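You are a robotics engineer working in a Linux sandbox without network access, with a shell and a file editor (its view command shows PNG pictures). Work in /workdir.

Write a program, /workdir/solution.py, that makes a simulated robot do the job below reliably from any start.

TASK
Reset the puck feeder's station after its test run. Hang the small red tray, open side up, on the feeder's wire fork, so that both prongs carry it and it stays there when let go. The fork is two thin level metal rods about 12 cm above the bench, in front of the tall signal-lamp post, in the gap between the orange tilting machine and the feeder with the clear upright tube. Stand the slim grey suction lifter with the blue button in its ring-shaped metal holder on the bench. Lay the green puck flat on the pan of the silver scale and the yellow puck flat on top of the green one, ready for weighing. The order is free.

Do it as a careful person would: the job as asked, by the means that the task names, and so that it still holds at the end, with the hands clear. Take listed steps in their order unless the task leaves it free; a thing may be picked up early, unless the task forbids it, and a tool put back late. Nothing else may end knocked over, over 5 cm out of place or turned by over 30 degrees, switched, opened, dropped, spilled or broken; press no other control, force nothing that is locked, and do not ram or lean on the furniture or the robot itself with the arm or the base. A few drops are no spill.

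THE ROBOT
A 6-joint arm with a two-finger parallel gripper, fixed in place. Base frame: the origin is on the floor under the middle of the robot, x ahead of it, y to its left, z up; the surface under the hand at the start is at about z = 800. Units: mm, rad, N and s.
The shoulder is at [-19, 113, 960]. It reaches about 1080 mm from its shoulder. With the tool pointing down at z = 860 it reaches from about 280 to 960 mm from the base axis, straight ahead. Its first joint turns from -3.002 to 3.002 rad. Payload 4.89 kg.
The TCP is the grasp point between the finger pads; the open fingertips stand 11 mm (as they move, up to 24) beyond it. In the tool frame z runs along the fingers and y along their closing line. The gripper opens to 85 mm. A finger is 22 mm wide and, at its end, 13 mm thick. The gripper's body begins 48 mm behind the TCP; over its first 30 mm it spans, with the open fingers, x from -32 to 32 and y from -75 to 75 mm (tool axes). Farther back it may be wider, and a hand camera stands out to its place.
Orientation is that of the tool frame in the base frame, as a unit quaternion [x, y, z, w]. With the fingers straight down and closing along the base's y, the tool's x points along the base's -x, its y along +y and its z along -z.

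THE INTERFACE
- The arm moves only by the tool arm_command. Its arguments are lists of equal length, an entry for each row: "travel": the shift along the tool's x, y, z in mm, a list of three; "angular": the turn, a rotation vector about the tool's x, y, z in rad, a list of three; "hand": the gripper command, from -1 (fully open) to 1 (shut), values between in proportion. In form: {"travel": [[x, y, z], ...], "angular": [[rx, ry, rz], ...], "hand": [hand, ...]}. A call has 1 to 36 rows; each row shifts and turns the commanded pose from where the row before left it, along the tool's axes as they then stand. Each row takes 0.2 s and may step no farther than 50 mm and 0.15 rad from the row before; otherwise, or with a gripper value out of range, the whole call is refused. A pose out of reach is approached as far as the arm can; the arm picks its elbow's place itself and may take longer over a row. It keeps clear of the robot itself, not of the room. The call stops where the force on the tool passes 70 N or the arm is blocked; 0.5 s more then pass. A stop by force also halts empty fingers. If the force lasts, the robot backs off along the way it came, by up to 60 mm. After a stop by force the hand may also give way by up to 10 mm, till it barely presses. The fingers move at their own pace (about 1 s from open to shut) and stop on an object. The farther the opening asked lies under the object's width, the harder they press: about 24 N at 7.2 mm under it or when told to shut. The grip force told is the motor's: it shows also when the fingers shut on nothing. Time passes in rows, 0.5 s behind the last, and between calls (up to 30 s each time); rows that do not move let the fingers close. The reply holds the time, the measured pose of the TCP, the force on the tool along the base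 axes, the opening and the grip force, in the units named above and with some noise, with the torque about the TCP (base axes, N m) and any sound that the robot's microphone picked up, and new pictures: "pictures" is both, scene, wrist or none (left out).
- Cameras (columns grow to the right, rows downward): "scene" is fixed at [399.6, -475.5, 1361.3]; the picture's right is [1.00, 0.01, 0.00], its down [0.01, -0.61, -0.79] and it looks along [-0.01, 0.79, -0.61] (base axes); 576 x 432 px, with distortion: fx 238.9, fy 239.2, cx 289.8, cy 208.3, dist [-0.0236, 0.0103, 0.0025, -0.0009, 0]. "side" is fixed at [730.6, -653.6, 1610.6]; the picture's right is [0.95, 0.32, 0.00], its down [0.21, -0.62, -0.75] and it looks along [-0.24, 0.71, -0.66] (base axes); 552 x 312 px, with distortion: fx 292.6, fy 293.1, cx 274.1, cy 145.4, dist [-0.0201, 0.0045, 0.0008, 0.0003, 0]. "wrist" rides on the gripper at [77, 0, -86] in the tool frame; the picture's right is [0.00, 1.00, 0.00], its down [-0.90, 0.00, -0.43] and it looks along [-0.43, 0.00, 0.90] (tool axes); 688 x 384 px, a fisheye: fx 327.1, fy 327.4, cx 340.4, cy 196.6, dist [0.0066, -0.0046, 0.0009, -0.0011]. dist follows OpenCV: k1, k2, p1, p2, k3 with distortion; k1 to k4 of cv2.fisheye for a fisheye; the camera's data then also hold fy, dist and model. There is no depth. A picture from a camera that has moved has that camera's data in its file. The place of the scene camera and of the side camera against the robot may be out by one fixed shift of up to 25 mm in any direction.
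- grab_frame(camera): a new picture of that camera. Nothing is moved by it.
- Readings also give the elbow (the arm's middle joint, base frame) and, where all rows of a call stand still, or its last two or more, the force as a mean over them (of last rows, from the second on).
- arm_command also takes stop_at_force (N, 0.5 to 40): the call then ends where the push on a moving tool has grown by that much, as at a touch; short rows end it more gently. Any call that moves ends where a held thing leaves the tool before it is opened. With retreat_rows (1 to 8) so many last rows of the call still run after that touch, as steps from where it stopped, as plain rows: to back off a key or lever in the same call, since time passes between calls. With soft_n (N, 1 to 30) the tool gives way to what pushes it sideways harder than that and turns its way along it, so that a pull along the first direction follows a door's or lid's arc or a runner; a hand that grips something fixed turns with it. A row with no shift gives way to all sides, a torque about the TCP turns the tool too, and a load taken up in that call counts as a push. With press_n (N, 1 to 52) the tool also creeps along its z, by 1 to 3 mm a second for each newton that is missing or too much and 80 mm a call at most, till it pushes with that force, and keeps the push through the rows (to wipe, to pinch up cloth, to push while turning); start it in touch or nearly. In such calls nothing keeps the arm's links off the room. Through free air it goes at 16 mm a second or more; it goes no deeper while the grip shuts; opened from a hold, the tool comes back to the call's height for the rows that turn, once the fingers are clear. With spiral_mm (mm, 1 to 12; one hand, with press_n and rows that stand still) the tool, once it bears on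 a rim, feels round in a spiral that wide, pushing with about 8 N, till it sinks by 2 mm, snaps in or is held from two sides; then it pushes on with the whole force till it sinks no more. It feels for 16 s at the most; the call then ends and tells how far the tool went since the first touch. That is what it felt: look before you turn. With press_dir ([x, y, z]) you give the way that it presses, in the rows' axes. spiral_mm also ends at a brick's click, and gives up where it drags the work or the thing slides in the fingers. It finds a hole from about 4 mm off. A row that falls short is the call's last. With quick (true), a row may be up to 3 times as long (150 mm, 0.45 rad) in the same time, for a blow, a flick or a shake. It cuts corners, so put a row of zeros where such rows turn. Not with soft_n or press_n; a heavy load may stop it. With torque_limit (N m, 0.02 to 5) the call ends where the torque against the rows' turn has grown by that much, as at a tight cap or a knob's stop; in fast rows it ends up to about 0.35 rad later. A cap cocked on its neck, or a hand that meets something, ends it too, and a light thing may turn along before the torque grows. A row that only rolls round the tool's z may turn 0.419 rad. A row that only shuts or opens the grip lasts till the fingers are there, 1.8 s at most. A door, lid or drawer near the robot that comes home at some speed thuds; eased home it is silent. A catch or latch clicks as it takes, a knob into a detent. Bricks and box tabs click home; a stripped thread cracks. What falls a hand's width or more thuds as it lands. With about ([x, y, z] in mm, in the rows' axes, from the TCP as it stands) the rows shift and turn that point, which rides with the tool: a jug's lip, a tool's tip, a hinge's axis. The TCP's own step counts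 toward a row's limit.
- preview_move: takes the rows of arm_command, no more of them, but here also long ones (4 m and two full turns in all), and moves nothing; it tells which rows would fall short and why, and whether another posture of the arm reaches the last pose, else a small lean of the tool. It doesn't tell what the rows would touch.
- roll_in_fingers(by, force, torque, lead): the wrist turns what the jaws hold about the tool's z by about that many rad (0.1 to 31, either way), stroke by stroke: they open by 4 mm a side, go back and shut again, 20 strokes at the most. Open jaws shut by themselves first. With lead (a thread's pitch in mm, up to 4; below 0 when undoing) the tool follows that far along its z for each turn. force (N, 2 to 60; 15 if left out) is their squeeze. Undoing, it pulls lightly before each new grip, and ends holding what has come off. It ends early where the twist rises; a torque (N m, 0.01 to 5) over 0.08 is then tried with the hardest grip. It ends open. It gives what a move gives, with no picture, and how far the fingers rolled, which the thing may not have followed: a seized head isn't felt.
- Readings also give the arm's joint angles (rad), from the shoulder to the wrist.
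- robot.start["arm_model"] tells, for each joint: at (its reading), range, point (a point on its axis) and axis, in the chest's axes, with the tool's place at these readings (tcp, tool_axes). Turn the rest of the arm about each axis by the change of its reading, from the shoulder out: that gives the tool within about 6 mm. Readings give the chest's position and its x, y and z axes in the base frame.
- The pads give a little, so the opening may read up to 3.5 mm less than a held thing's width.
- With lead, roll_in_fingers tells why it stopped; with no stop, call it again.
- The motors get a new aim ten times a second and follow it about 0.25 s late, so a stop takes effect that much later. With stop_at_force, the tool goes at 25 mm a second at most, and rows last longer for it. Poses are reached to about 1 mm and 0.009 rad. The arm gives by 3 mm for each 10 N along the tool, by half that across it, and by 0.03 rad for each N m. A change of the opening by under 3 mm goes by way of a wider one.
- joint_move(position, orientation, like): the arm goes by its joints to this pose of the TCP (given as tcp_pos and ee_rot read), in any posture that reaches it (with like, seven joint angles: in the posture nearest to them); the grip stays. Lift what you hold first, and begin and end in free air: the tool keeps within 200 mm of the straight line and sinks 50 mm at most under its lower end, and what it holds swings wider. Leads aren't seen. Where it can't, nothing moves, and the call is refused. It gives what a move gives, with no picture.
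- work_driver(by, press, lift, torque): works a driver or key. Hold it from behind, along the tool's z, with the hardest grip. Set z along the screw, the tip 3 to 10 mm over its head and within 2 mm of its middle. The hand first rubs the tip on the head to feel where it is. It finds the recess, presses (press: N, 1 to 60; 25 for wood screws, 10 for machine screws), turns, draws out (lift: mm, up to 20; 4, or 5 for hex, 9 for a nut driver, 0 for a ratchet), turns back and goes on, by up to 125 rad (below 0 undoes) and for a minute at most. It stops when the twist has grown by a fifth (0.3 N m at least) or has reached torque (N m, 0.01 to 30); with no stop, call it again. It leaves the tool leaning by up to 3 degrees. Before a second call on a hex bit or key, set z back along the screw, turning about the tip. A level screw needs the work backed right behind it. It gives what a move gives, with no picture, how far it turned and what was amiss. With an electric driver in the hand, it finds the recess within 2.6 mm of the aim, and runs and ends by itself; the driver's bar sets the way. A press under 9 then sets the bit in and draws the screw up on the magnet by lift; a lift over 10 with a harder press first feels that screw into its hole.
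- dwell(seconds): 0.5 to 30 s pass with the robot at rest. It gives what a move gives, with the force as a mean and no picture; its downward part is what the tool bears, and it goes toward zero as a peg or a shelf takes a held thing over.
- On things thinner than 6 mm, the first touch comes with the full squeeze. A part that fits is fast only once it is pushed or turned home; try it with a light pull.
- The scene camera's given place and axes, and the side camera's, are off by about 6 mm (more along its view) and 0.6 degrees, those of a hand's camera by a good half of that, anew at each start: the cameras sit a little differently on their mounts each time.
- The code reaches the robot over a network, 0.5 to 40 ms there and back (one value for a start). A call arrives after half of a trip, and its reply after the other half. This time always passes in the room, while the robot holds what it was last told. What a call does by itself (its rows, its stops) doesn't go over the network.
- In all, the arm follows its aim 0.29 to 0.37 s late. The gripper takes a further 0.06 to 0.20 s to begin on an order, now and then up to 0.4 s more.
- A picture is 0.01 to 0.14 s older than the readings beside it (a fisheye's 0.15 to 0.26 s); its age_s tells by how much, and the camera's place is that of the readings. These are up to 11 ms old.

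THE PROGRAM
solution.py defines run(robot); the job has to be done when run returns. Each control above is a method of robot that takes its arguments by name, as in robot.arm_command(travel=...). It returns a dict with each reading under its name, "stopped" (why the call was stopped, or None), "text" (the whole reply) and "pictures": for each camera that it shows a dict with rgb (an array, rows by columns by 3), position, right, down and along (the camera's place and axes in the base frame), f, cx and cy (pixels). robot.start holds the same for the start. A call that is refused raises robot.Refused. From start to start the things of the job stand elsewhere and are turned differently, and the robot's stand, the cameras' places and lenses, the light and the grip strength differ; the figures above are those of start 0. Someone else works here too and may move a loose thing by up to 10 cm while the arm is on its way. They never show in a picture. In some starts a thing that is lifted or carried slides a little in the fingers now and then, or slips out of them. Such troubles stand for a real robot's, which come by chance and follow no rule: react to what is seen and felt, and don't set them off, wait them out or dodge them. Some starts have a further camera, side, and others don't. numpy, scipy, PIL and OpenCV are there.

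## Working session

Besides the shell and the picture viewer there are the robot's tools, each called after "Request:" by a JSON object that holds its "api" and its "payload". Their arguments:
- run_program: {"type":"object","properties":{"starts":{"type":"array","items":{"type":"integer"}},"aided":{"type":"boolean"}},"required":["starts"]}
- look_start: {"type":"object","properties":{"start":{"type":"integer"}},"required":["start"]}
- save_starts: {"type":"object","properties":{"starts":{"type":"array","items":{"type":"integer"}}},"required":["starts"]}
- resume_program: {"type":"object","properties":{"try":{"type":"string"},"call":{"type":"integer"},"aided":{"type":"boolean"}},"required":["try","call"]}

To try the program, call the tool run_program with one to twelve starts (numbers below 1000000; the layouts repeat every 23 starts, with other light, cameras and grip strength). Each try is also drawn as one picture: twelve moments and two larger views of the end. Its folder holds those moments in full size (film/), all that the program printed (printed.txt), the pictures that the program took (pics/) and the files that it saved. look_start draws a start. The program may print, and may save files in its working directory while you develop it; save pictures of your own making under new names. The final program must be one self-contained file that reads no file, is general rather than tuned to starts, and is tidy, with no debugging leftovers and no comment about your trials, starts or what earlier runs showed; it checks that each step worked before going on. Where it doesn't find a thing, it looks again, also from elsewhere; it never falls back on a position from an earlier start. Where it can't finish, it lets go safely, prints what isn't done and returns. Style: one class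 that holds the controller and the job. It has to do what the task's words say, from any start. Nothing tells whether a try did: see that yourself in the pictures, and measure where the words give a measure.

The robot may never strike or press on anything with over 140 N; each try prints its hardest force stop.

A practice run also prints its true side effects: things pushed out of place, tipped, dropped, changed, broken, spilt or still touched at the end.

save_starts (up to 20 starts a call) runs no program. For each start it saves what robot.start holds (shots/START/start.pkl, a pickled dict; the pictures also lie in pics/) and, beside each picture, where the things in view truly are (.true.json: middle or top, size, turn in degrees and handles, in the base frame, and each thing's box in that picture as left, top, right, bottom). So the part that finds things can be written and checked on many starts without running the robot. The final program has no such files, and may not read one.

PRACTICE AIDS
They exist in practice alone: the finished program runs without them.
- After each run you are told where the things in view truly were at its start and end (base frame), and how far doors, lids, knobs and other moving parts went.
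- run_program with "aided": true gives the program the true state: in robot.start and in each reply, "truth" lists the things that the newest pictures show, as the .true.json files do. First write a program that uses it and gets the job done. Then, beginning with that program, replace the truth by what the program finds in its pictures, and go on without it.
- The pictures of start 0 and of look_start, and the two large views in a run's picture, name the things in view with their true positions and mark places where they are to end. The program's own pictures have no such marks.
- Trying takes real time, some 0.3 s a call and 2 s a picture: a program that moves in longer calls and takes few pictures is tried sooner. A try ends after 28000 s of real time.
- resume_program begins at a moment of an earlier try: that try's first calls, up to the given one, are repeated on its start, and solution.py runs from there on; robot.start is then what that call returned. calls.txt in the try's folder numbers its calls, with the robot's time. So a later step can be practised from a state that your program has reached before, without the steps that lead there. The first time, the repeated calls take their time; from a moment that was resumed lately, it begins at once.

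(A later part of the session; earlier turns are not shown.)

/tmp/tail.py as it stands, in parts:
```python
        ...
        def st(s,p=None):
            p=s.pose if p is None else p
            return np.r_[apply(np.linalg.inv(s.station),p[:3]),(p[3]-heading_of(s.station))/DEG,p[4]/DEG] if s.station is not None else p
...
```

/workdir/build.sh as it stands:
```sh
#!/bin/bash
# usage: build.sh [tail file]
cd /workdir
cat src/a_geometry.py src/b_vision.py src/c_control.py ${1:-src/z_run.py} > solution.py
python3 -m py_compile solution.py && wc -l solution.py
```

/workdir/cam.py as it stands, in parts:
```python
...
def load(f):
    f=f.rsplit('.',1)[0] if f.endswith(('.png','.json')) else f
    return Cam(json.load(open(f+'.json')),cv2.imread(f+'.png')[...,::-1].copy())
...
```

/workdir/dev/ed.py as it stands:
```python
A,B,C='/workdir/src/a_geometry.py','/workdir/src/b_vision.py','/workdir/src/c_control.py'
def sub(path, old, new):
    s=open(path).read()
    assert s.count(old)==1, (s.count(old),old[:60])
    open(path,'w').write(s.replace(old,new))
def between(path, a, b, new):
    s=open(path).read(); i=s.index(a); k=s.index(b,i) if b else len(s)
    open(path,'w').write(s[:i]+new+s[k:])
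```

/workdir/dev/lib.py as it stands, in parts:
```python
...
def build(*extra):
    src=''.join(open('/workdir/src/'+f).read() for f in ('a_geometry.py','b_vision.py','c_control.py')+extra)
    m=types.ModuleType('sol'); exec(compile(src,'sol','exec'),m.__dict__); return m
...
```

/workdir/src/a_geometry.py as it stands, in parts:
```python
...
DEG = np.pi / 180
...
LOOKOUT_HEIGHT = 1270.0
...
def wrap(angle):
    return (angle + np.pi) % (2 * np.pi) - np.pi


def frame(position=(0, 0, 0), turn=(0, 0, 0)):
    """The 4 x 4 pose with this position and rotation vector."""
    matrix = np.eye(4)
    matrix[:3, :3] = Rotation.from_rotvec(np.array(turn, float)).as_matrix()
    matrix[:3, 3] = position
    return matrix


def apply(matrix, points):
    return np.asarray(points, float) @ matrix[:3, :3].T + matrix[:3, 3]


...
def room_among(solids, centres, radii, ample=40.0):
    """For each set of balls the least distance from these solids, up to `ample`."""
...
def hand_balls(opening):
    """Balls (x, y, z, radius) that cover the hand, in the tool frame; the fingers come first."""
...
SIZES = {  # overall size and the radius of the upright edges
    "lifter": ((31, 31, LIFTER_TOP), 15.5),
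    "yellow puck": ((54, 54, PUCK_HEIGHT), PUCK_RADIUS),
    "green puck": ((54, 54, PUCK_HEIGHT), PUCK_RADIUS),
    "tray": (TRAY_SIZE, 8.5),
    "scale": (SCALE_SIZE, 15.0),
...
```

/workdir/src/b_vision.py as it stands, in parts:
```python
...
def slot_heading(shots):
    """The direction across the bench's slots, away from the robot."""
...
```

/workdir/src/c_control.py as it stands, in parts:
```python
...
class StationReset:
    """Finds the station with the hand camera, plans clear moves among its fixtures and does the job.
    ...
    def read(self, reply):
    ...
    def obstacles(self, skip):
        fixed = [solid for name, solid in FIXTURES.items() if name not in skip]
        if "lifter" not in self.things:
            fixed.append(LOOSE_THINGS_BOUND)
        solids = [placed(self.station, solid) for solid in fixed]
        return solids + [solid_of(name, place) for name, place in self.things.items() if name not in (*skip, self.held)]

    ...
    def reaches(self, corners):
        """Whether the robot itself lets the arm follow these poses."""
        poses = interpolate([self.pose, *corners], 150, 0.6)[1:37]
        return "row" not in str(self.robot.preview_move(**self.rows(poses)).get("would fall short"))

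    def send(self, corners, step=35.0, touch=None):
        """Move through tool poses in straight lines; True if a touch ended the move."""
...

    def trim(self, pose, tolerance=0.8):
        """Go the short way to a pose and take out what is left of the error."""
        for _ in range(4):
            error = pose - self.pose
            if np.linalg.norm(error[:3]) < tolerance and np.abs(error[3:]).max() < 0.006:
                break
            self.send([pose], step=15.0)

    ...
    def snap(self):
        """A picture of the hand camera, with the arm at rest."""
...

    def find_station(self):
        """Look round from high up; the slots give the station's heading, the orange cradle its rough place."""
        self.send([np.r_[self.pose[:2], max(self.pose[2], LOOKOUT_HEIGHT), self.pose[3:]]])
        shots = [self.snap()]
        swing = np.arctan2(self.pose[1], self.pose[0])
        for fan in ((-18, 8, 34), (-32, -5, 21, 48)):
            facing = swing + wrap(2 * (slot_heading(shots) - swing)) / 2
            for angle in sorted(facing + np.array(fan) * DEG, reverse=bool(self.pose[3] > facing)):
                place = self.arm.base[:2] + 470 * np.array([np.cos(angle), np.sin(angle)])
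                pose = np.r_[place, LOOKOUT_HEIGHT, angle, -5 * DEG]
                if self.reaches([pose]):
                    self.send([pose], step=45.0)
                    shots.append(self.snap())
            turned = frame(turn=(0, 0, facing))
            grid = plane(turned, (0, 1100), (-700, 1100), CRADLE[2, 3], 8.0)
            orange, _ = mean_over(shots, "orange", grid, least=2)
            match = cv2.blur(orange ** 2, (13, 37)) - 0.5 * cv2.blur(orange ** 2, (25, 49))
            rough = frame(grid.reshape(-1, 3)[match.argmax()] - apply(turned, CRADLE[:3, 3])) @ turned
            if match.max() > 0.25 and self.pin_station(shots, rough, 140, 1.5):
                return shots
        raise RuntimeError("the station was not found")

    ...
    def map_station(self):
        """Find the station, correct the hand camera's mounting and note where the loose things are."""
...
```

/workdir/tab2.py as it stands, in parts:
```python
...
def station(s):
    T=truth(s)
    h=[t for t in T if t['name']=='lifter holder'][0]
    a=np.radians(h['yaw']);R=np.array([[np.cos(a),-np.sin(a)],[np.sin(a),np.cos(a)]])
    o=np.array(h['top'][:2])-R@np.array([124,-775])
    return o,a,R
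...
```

```bash
cd /workdir && python3 - <<'EOF'
import pickle,numpy as np,glob
np.set_printoptions(suppress=True,linewidth=200,precision=2)
rows=[]
for f in sorted(glob.glob('shots/*/start.pkl'),key=lambda f:int(f.split('/')[1])):
    s=pickle.load(open(f,'rb')); n=int(f.split('/')[1])
    base=np.array(s['arm_model']['point'][0])+s['chest position']
    d=np.array(s['tcp_pos'])-base
    print(n,n%23,np.array(s['tcp_pos']),'base',base.round(),'r %.0f az %.0f'%(np.hypot(*d[:2]),np.degrees(np.arctan2(d[1],d[0]))),np.array(s['joint angles']),np.round(s['elbow']))
EOF
```

```text
0 0 [ 354.4  368.4 1220.8] base [ 60.   0. 960.] r 472 az 51 [ 0.61 -0.07  0.    1.44  1.37  1.57  0.61] [  32.  -13. 1383.]
1 1 [ 529.5  105.1 1232.7] base [ 60.   0. 960.] r 481 az 13 [-0.06 -0.04  0.    1.38  1.34  1.57 -0.06] [  40.    7. 1383.]
2 2 [ 500.3 -252.9 1196.3] base [ 60.   0. 960.] r 508 az -30 [-0.79  0.    0.    1.43  1.44  1.57 -0.79] [  67.    7. 1386.]
3 3 [ 532.8    4.3 1198.5] base [ 60.   0. 960.] r 473 az 1 [-0.28 -0.08  0.    1.51  1.43  1.57 -0.28] [  29.   15. 1387.]
4 4 [ 551.1 -101.8 1174.8] base [ 60.  -0. 960.] r 501 az -12 [-0.48 -0.02  0.    1.51  1.49  1.57 -0.48] [  52.   10. 1384.]
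5 5 [ 494.3 -263.9 1228.6] base [ 60.   0. 960.] r 508 az -31 [-0.81  0.02  0.    1.33  1.35  1.57 -0.81] [  70.    2. 1385.]
6 6 [ 552.7  -94.  1168. ] base [ 60.   0. 960.] r 502 az -11 [-0.46 -0.02  0.    1.52  1.51  1.57 -0.46] [  54.    8. 1383.]
7 7 [ 307.9 -360.9 1218.7] base [ 60.   0. 960.] r 438 az -56 [-1.28 -0.16  0.    1.52  1.36  1.57 -1.28] [  50.   65. 1380.]
8 8 [ 533.5 -172.3 1207.4] base [ 60.   0. 960.] r 504 az -20 [-0.62 -0.    0.    1.41  1.41  1.57 -0.62] [  64.    8. 1390.]
9 9 [ 494.3 -264.3 1186.6] base [ 60.  -0. 960.] r 508 az -31 [-0.81  0.    0.    1.46  1.46  1.57 -0.81] [  66.    4. 1388.]
10 10 [ 497.4   22.5 1167.1] base [ 60.   0. 960.] r 438 az 3 [-0.26 -0.17  0.    1.67  1.49  1.57 -0.26] [ -11.   29. 1377.]
11 11 [ 495.9 -261.5 1186.2] base [ 60.   0. 960.] r 508 az -31 [-0.81  0.    0.    1.46  1.46  1.57 -0.81] [  65.    4. 1382.]
12 12 [ 326.9  407.3 1204.7] base [ 60.  -0. 960.] r 487 az 57 [ 0.71 -0.04  0.    1.46  1.41  1.57  0.71] [  40.   -7. 1383.]
13 13 [ 559.2  -38.3 1160.7] base [ 60.   0. 960.] r 501 az -4 [-0.35 -0.02  0.    1.55  1.52  1.57 -0.35] [  54.   13. 1388.]
14 14 [ 488.5 -274.7 1201.2] base [ 60.   0. 960.] r 509 az -33 [-0.84  0.01  0.    1.41  1.42  1.57 -0.84] [  68.    2. 1383.]
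15 15 [ 475.  -112.1 1250.2] base [ 60.   0. 960.] r 430 az -15 [-0.58 -0.16  0.    1.44  1.28  1.57 -0.58] [  11.   44. 1378.]
16 16 [ 518.2  213.6 1178.6] base [ 60.   0. 960.] r 505 az 25 [ 0.17 -0.01  0.    1.49  1.48  1.57  0.17] [  58.    7. 1388.]
17 17 [ 428.9  214.8 1222.5] base [ 60.   0. 960.] r 427 az 30 [ 0.21 -0.18  0.    1.53  1.35  1.57  0.21] [ -16.   -9. 1377.]
18 18 [ 471.3   55.4 1241.6] base [ 60.   0. 960.] r 415 az 8 [-0.2  -0.2   0.    1.49  1.29  1.57 -0.2 ] [ -21.   24. 1377.]
19 19 [ 205.4  427.4 1240.2] base [ 60.  -0. 960.] r 452 az 71 [ 0.94 -0.11  0.    1.43  1.31  1.57  0.94] [  25.  -36. 1383.]
20 20 [ 550.7 -104.3 1153.4] base [ 60.   0. 960.] r 502 az -12 [-0.48 -0.02  0.    1.56  1.54  1.57 -0.48] [  56.    9. 1386.]
21 21 [ 398.6  243.6 1178.5] base [ 60.   0. 960.] r 417 az 36 [ 0.3  -0.23  0.    1.68  1.46  1.57  0.3 ] [ -33.  -22. 1374.]
22 22 [ 583.4  -83.1 1151.5] base [ 60.   0. 960.] r 530 az -9 [-0.41  0.05  0.    1.5   1.55  1.57 -0.41] [  82.   -5. 1386.]
23 0 [ 565.7 -223.1 1154.4] base [ 60.   0. 960.] r 553 az -24 [-0.66  0.1   0.    1.43  1.54  1.57 -0.66] [  98.  -24. 1384.]
24 1 [  13.8  474.  1229.8] base [ 60.   0. 960.] r 476 az 96 [ 1.38 -0.06  0.    1.4   1.35  1.57  1.38] [  48.  -24. 1383.]
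25 2 [ 462.3  229.6 1147.2] base [ 60.   0. 960.] r 463 az 30 [ 0.23 -0.12  0.    1.67  1.55  1.57  0.23] [  13.   -6. 1381.]
26 3 [ 464.6   94.4 1220.4] base [ 60.   0. 960.] r 415 az 13 [-0.1  -0.21  0.    1.56  1.35  1.57 -0.1 ] [ -28.   17. 1377.]
27 4 [ 559.3  -37.6 1167.9] base [ 60.  -0. 960.] r 501 az -4 [-0.35 -0.02  0.    1.53  1.51  1.57 -0.35] [  53.    9. 1382.]
28 5 [ 204.1 -440.1 1212.7] base [ 60.   0. 960.] r 463 az -72 [-1.55 -0.1   0.    1.49  1.39  1.57 -1.55] [  66.   42. 1382.]
29 6 [ 434.2  190.5 1245.4] base [ 60.   0. 960.] r 420 az 27 [ 0.14 -0.18  0.    1.47  1.29  1.57  0.14] [ -19.   -5. 1377.]
30 7 [ 550.   -51.8 1227.7] base [ 60.   0. 960.] r 493 az -6 [-0.38 -0.02  0.    1.37  1.35  1.57 -0.38] [  60.   11. 1386.]
31 8 [ 272.9  388.6 1150. ] base [ 60.   0. 960.] r 443 az 61 [ 0.76 -0.16  0.    1.7   1.54  1.57  0.76] [   6.  -42. 1380.]
32 9 [ 440.   112.1 1161.8] base [ 60.  -0. 960.] r 396 az 16 [-0.06 -0.28  0.    1.76  1.48  1.57 -0.06] [ -57.   16. 1369.]
33 10 [ 530.7 -230.5 1188.6] base [ 60.   0. 960.] r 524 az -26 [-0.71  0.04  0.    1.41  1.45  1.57 -0.71] [  80.   -5. 1386.]
34 11 [ 575.7 -107.5 1145.3] base [ 60.  -0. 960.] r 527 az -12 [-0.46  0.04  0.    1.52  1.56  1.57 -0.46] [  78.   -1. 1383.]
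35 12 [ 296.3  426.8 1232. ] base [ 60.   0. 960.] r 488 az 61 [ 0.79 -0.03  0.    1.37  1.34  1.57  0.79] [  45.   -4. 1387.]
36 13 [  91.4 -438.5 1145.9] base [ 60.  -0. 960.] r 440 az -86 [-1.81 -0.17  0.    1.72  1.55  1.57 -1.81] [  86.   68. 1378.]
37 14 [ 470.8   30.3 1250.9] base [ 60.   0. 960.] r 412 az 4 [-0.26 -0.2   0.    1.47  1.27  1.57 -0.26] [ -20.   29. 1376.]
38 15 [ 419.5  294.4 1218.7] base [ 60.   0. 960.] r 464 az 39 [ 0.39 -0.09  0.    1.46  1.37  1.57  0.39] [  21.  -10. 1386.]
39 16 [ 473.4   31.3 1247.8] base [ 60.   0. 960.] r 415 az 4 [-0.25 -0.2   0.    1.48  1.28  1.57 -0.26] [ -19.   28. 1377.]
142 4 [ 166.6 -422.  1214.9] base [ 60.   0. 960.] r 435 az -76 [-1.64 -0.17  0.    1.54  1.37  1.57 -1.64] [  71.   70. 1380.]
```

View /workdir/runs/029_start142/pics/000_scene.png

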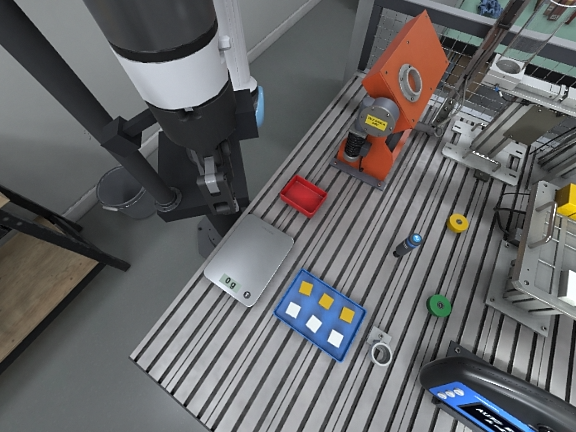

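Request:
{"api": "save_starts", "payload": {"starts": [1000,1001,1002,1003,1004,1005,1006,1007,1008,1009,1010,1011,1012,1013,1014,1015,1016,1017,1018,1019]}}

```text
shots/1000: start.pkl, pics/000_scene.true.json, pics/000_wrist.true.json, pics/000_side.true.json
shots/1001: start.pkl, pics/000_scene.true.json, pics/000_wrist.true.json, pics/000_side.true.json
shots/1002: start.pkl, pics/000_scene.true.json, pics/000_wrist.true.json, pics/000_side.true.json
shots/1003: start.pkl, pics/000_scene.true.json, pics/000_wrist.true.json, pics/000_side.true.json
shots/1004: start.pkl, pics/000_scene.true.json, pics/000_wrist.true.json, pics/000_side.true.json
shots/1005: start.pkl, pics/000_scene.true.json, pics/000_wrist.true.json, pics/000_side.true.json
shots/1006: start.pkl, pics/000_scene.true.json, pics/000_wrist.true.json, pics/000_side.true.json
shots/1007: start.pkl, pics/000_scene.true.json, pics/000_wrist.true.json, pics/000_side.true.json
shots/1008: start.pkl, pics/000_scene.true.json, pics/000_wrist.true.json, pics/000_side.true.json
shots/1009: start.pkl, pics/000_scene.true.json, pics/000_wrist.true.json, pics/000_side.true.json
shots/1010: start.pkl, pics/000_scene.true.json, pics/000_wrist.true.json, pics/000_side.true.json
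shots/1011: start.pkl, pics/000_scene.true.json, pics/000_wrist.true.json, pics/000_side.true.json
shots/1012: start.pkl, pics/000_scene.true.json, pics/000_wrist.true.json, pics/000_side.true.json
shots/1013: start.pkl, pics/000_scene.true.json, pics/000_wrist.true.json, pics/000_side.true.json
shots/1014: start.pkl, pics/000_scene.true.json, pics/000_wrist.true.json, pics/000_side.true.json
shots/1015: start.pkl, pics/000_scene.true.json, pics/000_wrist.true.json, pics/000_side.true.json
shots/1016: start.pkl, pics/000_scene.true.json, pics/000_wrist.true.json, pics/000_side.true.json
shots/1017: start.pkl, pics/000_scene.true.json, pics/000_wrist.true.json, pics/000_side.true.json
shots/1018: start.pkl, pics/000_scene.true.json, pics/000_wrist.true.json, pics/000_side.true.json
shots/1019: start.pkl, pics/000_scene.true.json, pics/000_wrist.true.json, pics/000_side.true.json
```

Request:
{"api": "save_starts", "payload": {"starts": [1020,1021,1022,1023,1024,1025,1026,1027,1028,1029,1030,1031,1032,1033,1034,1035,1036,1037,1038,1039]}}

```text
shots/1020: start.pkl, pics/000_scene.true.json, pics/000_wrist.true.json, pics/000_side.true.json
shots/1021: start.pkl, pics/000_scene.true.json, pics/000_wrist.true.json, pics/000_side.true.json
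shots/1022: start.pkl, pics/000_scene.true.json, pics/000_wrist.true.json, pics/000_side.true.json
shots/1023: start.pkl, pics/000_scene.true.json, pics/000_wrist.true.json, pics/000_side.true.json
shots/1024: start.pkl, pics/000_scene.true.json, pics/000_wrist.true.json, pics/000_side.true.json
shots/1025: start.pkl, pics/000_scene.true.json, pics/000_wrist.true.json, pics/000_side.true.json
shots/1026: start.pkl, pics/000_scene.true.json, pics/000_wrist.true.json, pics/000_side.true.json
shots/1027: start.pkl, pics/000_scene.true.json, pics/000_wrist.true.json, pics/000_side.true.json
shots/1028: start.pkl, pics/000_scene.true.json, pics/000_wrist.true.json, pics/000_side.true.json
shots/1029: start.pkl, pics/000_scene.true.json, pics/000_wrist.true.json, pics/000_side.true.json
shots/1030: start.pkl, pics/000_scene.true.json, pics/000_wrist.true.json, pics/000_side.true.json
shots/1031: start.pkl, pics/000_scene.true.json, pics/000_wrist.true.json, pics/000_side.true.json
shots/1032: start.pkl, pics/000_scene.true.json, pics/000_wrist.true.json, pics/000_side.true.json
shots/1033: start.pkl, pics/000_scene.true.json, pics/000_wrist.true.json, pics/000_side.true.json
shots/1034: start.pkl, pics/000_scene.true.json, pics/000_wrist.true.json, pics/000_side.true.json
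shots/1035: start.pkl, pics/000_scene.true.json, pics/000_wrist.true.json, pics/000_side.true.json
shots/1036: start.pkl, pics/000_scene.true.json, pics/000_wrist.true.json, pics/000_side.true.json
shots/1037: start.pkl, pics/000_scene.true.json, pics/000_wrist.true.json, pics/000_side.true.json
shots/1038: start.pkl, pics/000_scene.true.json, pics/000_wrist.true.json, pics/000_side.true.json
shots/1039: start.pkl, pics/000_scene.true.json, pics/000_wrist.true.json, pics/000_side.true.json
```

Request:
{"api": "save_starts", "payload": {"starts": [1040,1041,1042,1043,1044,1045,1046,1047,1048,1049,1050,1051,1052,1053,1054,1055,1056,1057,1058,1059]}}

```text
shots/1040: start.pkl, pics/000_scene.true.json, pics/000_wrist.true.json, pics/000_side.true.json
shots/1041: start.pkl, pics/000_scene.true.json, pics/000_wrist.true.json, pics/000_side.true.json
shots/1042: start.pkl, pics/000_scene.true.json, pics/000_wrist.true.json, pics/000_side.true.json
shots/1043: start.pkl, pics/000_scene.true.json, pics/000_wrist.true.json, pics/000_side.true.json
shots/1044: start.pkl, pics/000_scene.true.json, pics/000_wrist.true.json, pics/000_side.true.json
shots/1045: start.pkl, pics/000_scene.true.json, pics/000_wrist.true.json, pics/000_side.true.json
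shots/1046: start.pkl, pics/000_scene.true.json, pics/000_wrist.true.json, pics/000_side.true.json
shots/1047: start.pkl, pics/000_scene.true.json, pics/000_wrist.true.json, pics/000_side.true.json
shots/1048: start.pkl, pics/000_scene.true.json, pics/000_wrist.true.json, pics/000_side.true.json
shots/1049: start.pkl, pics/000_scene.true.json, pics/000_wrist.true.json, pics/000_side.true.json
shots/1050: start.pkl, pics/000_scene.true.json, pics/000_wrist.true.json, pics/000_side.true.json
shots/1051: start.pkl, pics/000_scene.true.json, pics/000_wrist.true.json, pics/000_side.true.json
shots/1052: start.pkl, pics/000_scene.true.json, pics/000_wrist.true.json, pics/000_side.true.json
shots/1053: start.pkl, pics/000_scene.true.json, pics/000_wrist.true.json, pics/000_side.true.json
shots/1054: start.pkl, pics/000_scene.true.json, pics/000_wrist.true.json, pics/000_side.true.json
shots/1055: start.pkl, pics/000_scene.true.json, pics/000_wrist.true.json, pics/000_side.true.json
shots/1056: start.pkl, pics/000_scene.true.json, pics/000_wrist.true.json, pics/000_side.true.json
shots/1057: start.pkl, pics/000_scene.true.json, pics/000_wrist.true.json, pics/000_side.true.json
shots/1058: start.pkl, pics/000_scene.true.json, pics/000_wrist.true.json, pics/000_side.true.json
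shots/1059: start.pkl, pics/000_scene.true.json, pics/000_wrist.true.json, pics/000_side.true.json
```

Request:
{"api": "save_starts", "payload": {"starts": [1060,1061,1062,1063,1064,1065,1066,1067,1068,1069,1070,1071,1072,1073,1074,1075,1076,1077,1078,1079]}}

```text
shots/1060: start.pkl, pics/000_scene.true.json, pics/000_wrist.true.json, pics/000_side.true.json
shots/1061: start.pkl, pics/000_scene.true.json, pics/000_wrist.true.json, pics/000_side.true.json
shots/1062: start.pkl, pics/000_scene.true.json, pics/000_wrist.true.json, pics/000_side.true.json
shots/1063: start.pkl, pics/000_scene.true.json, pics/000_wrist.true.json, pics/000_side.true.json
shots/1064: start.pkl, pics/000_scene.true.json, pics/000_wrist.true.json, pics/000_side.true.json
shots/1065: start.pkl, pics/000_scene.true.json, pics/000_wrist.true.json, pics/000_side.true.json
shots/1066: start.pkl, pics/000_scene.true.json, pics/000_wrist.true.json, pics/000_side.true.json
shots/1067: start.pkl, pics/000_scene.true.json, pics/000_wrist.true.json, pics/000_side.true.json
shots/1068: start.pkl, pics/000_scene.true.json, pics/000_wrist.true.json, pics/000_side.true.json
shots/1069: start.pkl, pics/000_scene.true.json, pics/000_wrist.true.json, pics/000_side.true.json
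shots/1070: start.pkl, pics/000_scene.true.json, pics/000_wrist.true.json, pics/000_side.true.json
shots/1071: start.pkl, pics/000_scene.true.json, pics/000_wrist.true.json, pics/000_side.true.json
shots/1072: start.pkl, pics/000_scene.true.json, pics/000_wrist.true.json, pics/000_side.true.json
shots/1073: start.pkl, pics/000_scene.true.json, pics/000_wrist.true.json, pics/000_side.true.json
shots/1074: start.pkl, pics/000_scene.true.json, pics/000_wrist.true.json, pics/000_side.true.json
shots/1075: start.pkl, pics/000_scene.true.json, pics/000_wrist.true.json, pics/000_side.true.json
shots/1076: start.pkl, pics/000_scene.true.json, pics/000_wrist.true.json, pics/000_side.true.json
shots/1077: start.pkl, pics/000_scene.true.json, pics/000_wrist.true.json, pics/000_side.true.json
shots/1078: start.pkl, pics/000_scene.true.json, pics/000_wrist.true.json, pics/000_side.true.json
shots/1079: start.pkl, pics/000_scene.true.json, pics/000_wrist.true.json, pics/000_side.true.json
```

```bash
cd /workdir && cat > dev/e32.py <<'EOF'
import sys; sys.path.insert(0,'dev')
from lib import *
S=build(); D=S.DEG
np.set_printoptions(suppress=True,linewidth=200,precision=1)
rows=[]
for f in glob.glob('shots/*/start.pkl'):
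    n=int(f.split('/')[1]); st=pickle.load(open(f,'rb'))
    class R: start=st
    j=S.StationReset(R); o,a,_=tab2.station(n%23); j.station=S.frame(np.r_[o,0],(0,0,a)); j.things={'lifter':S.frame((0,0,0))}
    d=j.pose[:3]-j.arm.base; az=np.degrees(np.arctan2(d[1],d[0]))
    b=S.hand_balls(85); c=S.apply(j.tool,b[:,:3]); room=S.room_among(j.obstacles(()),c[None],b[:,3],500)[0]
    tr=[t for f2 in glob.glob(f'shots/{n}/pics/*.true.json') for t in (lambda x:x if isinstance(x,list) else x.get('things',[]))(json.load(open(f2))) if 'fork' in t['name']]
    err=np.linalg.norm(np.array(tr[0]['top'][:2])-o) if tr else -1
    rows.append((n,np.degrees(a),az,az-np.degrees(a),np.hypot(*d[:2]),j.pose[2],j.pose[3]/D,j.pose[4]/D,st['joint angles'][0],st['joint angles'][-1],room,err,st['width']))
rows=np.array(rows)
print('n yaw az rel r z heading lean j0 j6 room forkerr width')
print(rows.min(0)); print(rows.max(0))
o=np.argsort(rows[:,2]); print(rows[o[:12]]); print(rows[o[-6:]])
o=np.argsort(rows[:,3]); print('rel'); print(rows[o[:5]]); print(rows[o[-5:]])
o=np.argsort(rows[:,10]); print('room'); print(rows[o[:4]])
EOF
python3 dev/e32.py
```

```text
n yaw az rel r z heading lean j0 j6 room forkerr width
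[   0.   -45.   -85.9  -40.9  340.2 1143.9   -0.    -0.1   -1.8   -1.8    8.    -1.    84.7]
[1079.    45.   107.3   67.9  566.9 1253.1    0.1    0.1    1.6    1.6  464.     0.8   85.6]
[[  36.   -45.   -85.9  -40.9  439.5 1145.9    0.     0.    -1.8   -1.8  442.     0.5   85.2]
 [1025.   -45.   -81.2  -36.2  548.2 1243.6    0.1   -0.    -1.7   -1.7  464.     0.5   85.3]
 [1002.   -45.   -78.6  -33.6  446.  1187.1    0.1   -0.    -1.7   -1.7  403.     0.5   85.3]
 [1065.   -45.   -77.4  -32.4  505.  1152.1    0.1   -0.    -1.6   -1.6  336.     0.5   84.9]
 [ 142.   -45.   -75.8  -30.8  435.4 1214.9    0.1   -0.    -1.6   -1.6  355.     0.8   85.1]
 [1072.   -45.   -73.   -28.   516.8 1182.4    0.     0.    -1.5   -1.5  353.     0.8   85.2]
 [  28.   -45.   -71.9  -26.9  463.2 1212.7    0.     0.    -1.5   -1.5  390.     0.8   85.2]
 [1019.   -45.   -69.   -24.   445.2 1169.1    0.     0.    -1.5   -1.5  263.     0.8   85.2]
 [1063.   -45.   -67.1  -22.1  512.3 1176.     0.     0.    -1.4   -1.4  354.     0.8   85.1]
 [1071.   -45.   -65.9  -20.9  409.  1166.1    0.     0.    -1.5   -1.5  309.     0.5   85.3]
 [   7.   -45.   -55.5  -10.5  437.8 1218.7    0.     0.    -1.3   -1.3  193.     0.8   85.2]
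 [1048.   -45.   -52.7   -7.7  435.2 1247.3    0.     0.    -1.2   -1.2  251.     0.8   85.5]]
[[1001.    45.    74.1   29.1  454.6 1199.6    0.     0.     1.     1.    84.     0.5   85.1]
 [1047.    45.    77.4   32.4  457.6 1204.2    0.     0.     1.1    1.1   85.     0.5   85. ]
 [1070.    45.    86.8   41.8  469.  1186.6    0.     0.     1.2    1.2   42.     0.5   85.4]
 [1024.    45.    94.7   49.7  475.3 1214.5    0.     0.     1.4    1.4   80.     0.5   85.3]
 [  24.    45.    95.6   50.6  476.2 1229.8    0.     0.     1.4    1.4   96.     0.5   84.8]
 [1006.    45.   107.3   62.3  488.8 1231.2    0.     0.     1.6    1.6  147.     0.5   85.2]]
rel
[[  36.   -45.   -85.9  -40.9  439.5 1145.9    0.     0.    -1.8   -1.8  442.     0.5   85.2]
 [1069.     0.   -37.5  -37.5  399.6 1242.4    0.     0.    -1.    -1.   270.     0.    85.3]
 [1014.     0.   -36.7  -36.7  511.5 1235.1    0.     0.    -0.9   -0.9  363.     0.    85.5]
 [1025.   -45.   -81.2  -36.2  548.2 1243.6    0.1   -0.    -1.7   -1.7  464.     0.5   85.3]
 [1059.    45.     8.9  -36.1  501.  1210.7    0.     0.    -0.1   -0.1  392.     0.5   85.1]]
[[  26.   -45.    13.1   58.1  415.3 1220.4    0.1    0.1   -0.1   -0.1  222.     0.8   85.2]
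 [1073.     0.    59.8   59.8  507.1 1146.3    0.     0.     0.8    0.8   81.     0.    85.5]
 [  31.     0.    61.3   61.3  443.1 1150.     0.     0.     0.8    0.8  166.     0.    85.1]
 [1006.    45.   107.3   62.3  488.8 1231.2    0.     0.     1.6    1.6  147.     0.5   85.2]
 [1010.     0.    67.9   67.9  421.6 1223.2    0.     0.     0.9    0.9  205.     0.    85.3]]
room
[[  25.     0.    29.7   29.7  463.1 1147.2    0.     0.1    0.2    0.2    8.     0.    85.4]
 [1057.     0.    38.5   38.5  478.  1169.     0.     0.     0.4    0.4   23.     0.    85.3]
 [1044.     0.    36.6   36.6  486.7 1156.2   -0.     0.1    0.4    0.4   23.     0.    85.3]
 [1055.     0.    46.3   46.3  563.9 1155.     0.     0.     0.6    0.6   23.     0.    85.1]]
```

```bash
cd /workdir && cat > dev/e33.py <<'EOF'
import sys; sys.path.insert(0,'dev')
from lib import *
S=build(); D=S.DEG
np.set_printoptions(suppress=True,linewidth=200,precision=1)
rows=[]
for f in glob.glob('shots/*/start.pkl'):
    n=int(f.split('/')[1]); st=pickle.load(open(f,'rb'))
    class R:
        start=st
        def dwell(**k): return st
        def grab_frame(**k): return st
    j=S.StationReset(R); o,a,_=tab2.station(n%23)
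    sh=j.snap(); h=S.slot_heading([sh]); d=j.pose[:3]-j.arm.base
    rows.append((n,a/D,np.degrees(np.arctan2(d[1],d[0])),np.hypot(*d[:2]),S.wrap(2*(h-a))/2/D,*sh.white))
rows=np.array(rows); o=np.argsort(-abs(rows[:,4])); print(rows[o[:12]]); o=np.argsort(rows[:,3]); print(rows[o[:5]]); o=np.argsort(rows[:,5:].sum(1)); print(rows[o[:5]],rows[o[-3:]])
EOF
python3 dev/e33.py
```

```text
[[1056.     0.    -9.9  501.2    0.6  169.   166.   163. ]
 [1036.    45.    51.8  434.8   -0.5  154.   146.   139. ]
 [   4.   -45.   -11.7  501.5   -0.5  115.   114.   110. ]
 [1070.    45.    86.8  469.    -0.5  139.   132.   125. ]
 [1071.   -45.   -65.9  409.    -0.4  167.   160.   152. ]
 [1010.     0.    67.9  421.6   -0.4  150.   141.   131. ]
 [1058.     0.    55.1  433.2   -0.4  168.   165.   159. ]
 [1075.    45.    48.6  432.6   -0.4  161.   147.   138. ]
 [1015.   -45.   -31.3  508.4    0.4  125.   122.   115. ]
 [1028.     0.     6.7  415.3    0.4  180.   172.   165. ]
 [  25.     0.    29.7  463.1    0.4  193.   193.   187. ]
 [  10.     0.     2.9  438.1   -0.3  163.   162.   157. ]]
[[1053.     0.    39.2  340.2   -0.3  166.   159.   154. ]
 [1062.   -45.     0.5  373.2   -0.2  123.   117.   109. ]
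 [1020.     0.     8.1  374.6   -0.2  176.   168.   161. ]
 [1046.     0.    18.7  379.     0.2  182.   192.   194. ]
 [  32.     0.    16.4  396.2    0.2  177.   170.   159. ]]
[[1042.   -45.   -26.4  419.5   -0.1  101.   103.   100. ]
 [1016.   -45.   -35.   535.1    0.2  104.   103.   101. ]
 [  14.   -45.   -32.7  509.     0.2  106.   105.   102. ]
 [  37.   -45.     4.2  411.8   -0.1  107.   107.   105. ]
 [  13.   -45.    -4.4  500.6    0.3  109.   112.   104. ]] [[  25.     0.    29.7  463.1    0.4  193.   193.   187. ]
 [1034.     0.    29.6  507.5    0.1  189.   194.   191. ]
 [1044.     0.    36.6  486.7   -0.   201.   201.   200. ]]
```

```bash
cd /workdir && python3 - <<'EOF'
import sys; sys.path.insert(0,'dev')
from ed import *
between(C,"    def find_station(self):","            turned = frame(turn=(0, 0, facing))",'''    def rise(self):
        """Go up to the lookout: straight up, or also forward where the arm would meet the mast on its stand."""
        x, y, z, heading, lean = self.pose
        ups = (np.r_[x + ahead, y, max(z, LOOKOUT_HEIGHT), heading, lean] for ahead in (0, 60, 120, 180))
        self.go_to_first(ups)

    def go_to_first(self, poses):
        """Go straight to the first of these poses that the robot allows; False if there is none."""
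        for pose in poses:
            if self.reaches([pose]):
                self.send([pose], step=45.0)
                return True
        return False

    def find_station(self):
        """Look round from high up; the slots give the station's heading, the orange cradle its rough place."""
        x, y, z, heading, lean = self.pose
        self.go_to_first(np.r_[x + ahead, y, max(z, LOOKOUT_HEIGHT), heading, lean] for ahead in (0, 60, 120, 180))
        shots = [self.snap()]
        for fan in ((-18, 8, 34), (-32, -5, 21, 48)):
            facing = slot_heading(shots)
            from_left = np.arctan2(self.pose[1], self.pose[0]) > facing + 8 * DEG
            for angle in sorted(facing + np.array(fan) * DEG, reverse=bool(from_left)):
                outward = np.array([np.cos(angle), np.sin(angle)])
                if self.go_to_first(np.r_[self.arm.base[:2] + radius * outward, LOOKOUT_HEIGHT, angle, -5 * DEG]
                                    for radius in (470, 520)):
                    shots.append(self.snap())
''')
between(C,"    def rise(self):","    def go_to_first","")
s=open(C).read()
i=s.index("    def go_to_first"); k=s.index("    def find_station")
blk=s[i:k]; s=s[:i]+s[k:]
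s=s.replace("    def trim(self",blk+"    def trim(self")
open(C,'w').write(s)
EOF
grep -n "def go_to_first" -A9 src/c_control.py; grep -n "def find_station" -A24 src/c_control.py
cat > dev/t_map.py <<'EOF'


def main(j):
    j.map_station(); print('found',sorted(j.things)==sorted(SIZES),j.station[:2,3].round(1))
EOF
cat dev/log.py dev/t_map.py > /tmp/tail.py; ./build.sh /tmp/tail.py
```

```text
161:    def go_to_first(self, poses):
162-        """Go straight to the first of these poses that the robot allows; False if there is none."""
163-        for pose in poses:
164-            if self.reaches([pose]):
165-                self.send([pose], step=45.0)
166-                return True
167-        return False
168-
169-    def trim(self, pose, tolerance=0.8):
170-        """Go the short way to a pose and take out what is left of the error."""
315:    def find_station(self):
316-        """Look round from high up; the slots give the station's heading, the orange cradle its rough place."""
317-        x, y, z, heading, lean = self.pose
318-        self.go_to_first(np.r_[x + ahead, y, max(z, LOOKOUT_HEIGHT), heading, lean] for ahead in (0, 60, 120, 180))
319-        shots = [self.snap()]
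320-        for fan in ((-18, 8, 34), (-32, -5, 21, 48)):
321-            facing = slot_heading(shots)
322-            from_left = np.arctan2(self.pose[1], self.pose[0]) > facing + 8 * DEG
323-            for angle in sorted(facing + np.array(fan) * DEG, reverse=bool(from_left)):
324-                outward = np.array([np.cos(angle), np.sin(angle)])
325-                if self.go_to_first(np.r_[self.arm.base[:2] + radius * outward, LOOKOUT_HEIGHT, angle, -5 * DEG]
326-                                    for radius in (470, 520)):
327-                    shots.append(self.snap())
328-            turned = frame(turn=(0, 0, facing))
329-            grid = plane(turned, (0, 1100), (-700, 1100), CRADLE[2, 3], 8.0)
330-            orange, _ = mean_over(shots, "orange", grid, least=2)
331-            match = cv2.blur(orange ** 2, (13, 37)) - 0.5 * cv2.blur(orange ** 2, (25, 49))
332-            rough = frame(grid.reshape(-1, 3)[match.argmax()] - apply(turned, CRADLE[:3, 3])) @ turned
333-            if match.max() > 0.25 and self.pin_station(shots, rough, 140, 1.5):
334-                return shots
335-        raise RuntimeError("the station was not found")
336-
337-    def pin_station(self, shots, rough, reach, step):
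338-        """Place the station's frame by the ring of the holder; False if that doesn't show."""
339-        ring, plainness = holder_ring(shots, rough, reach, step)
1569 solution.py
```

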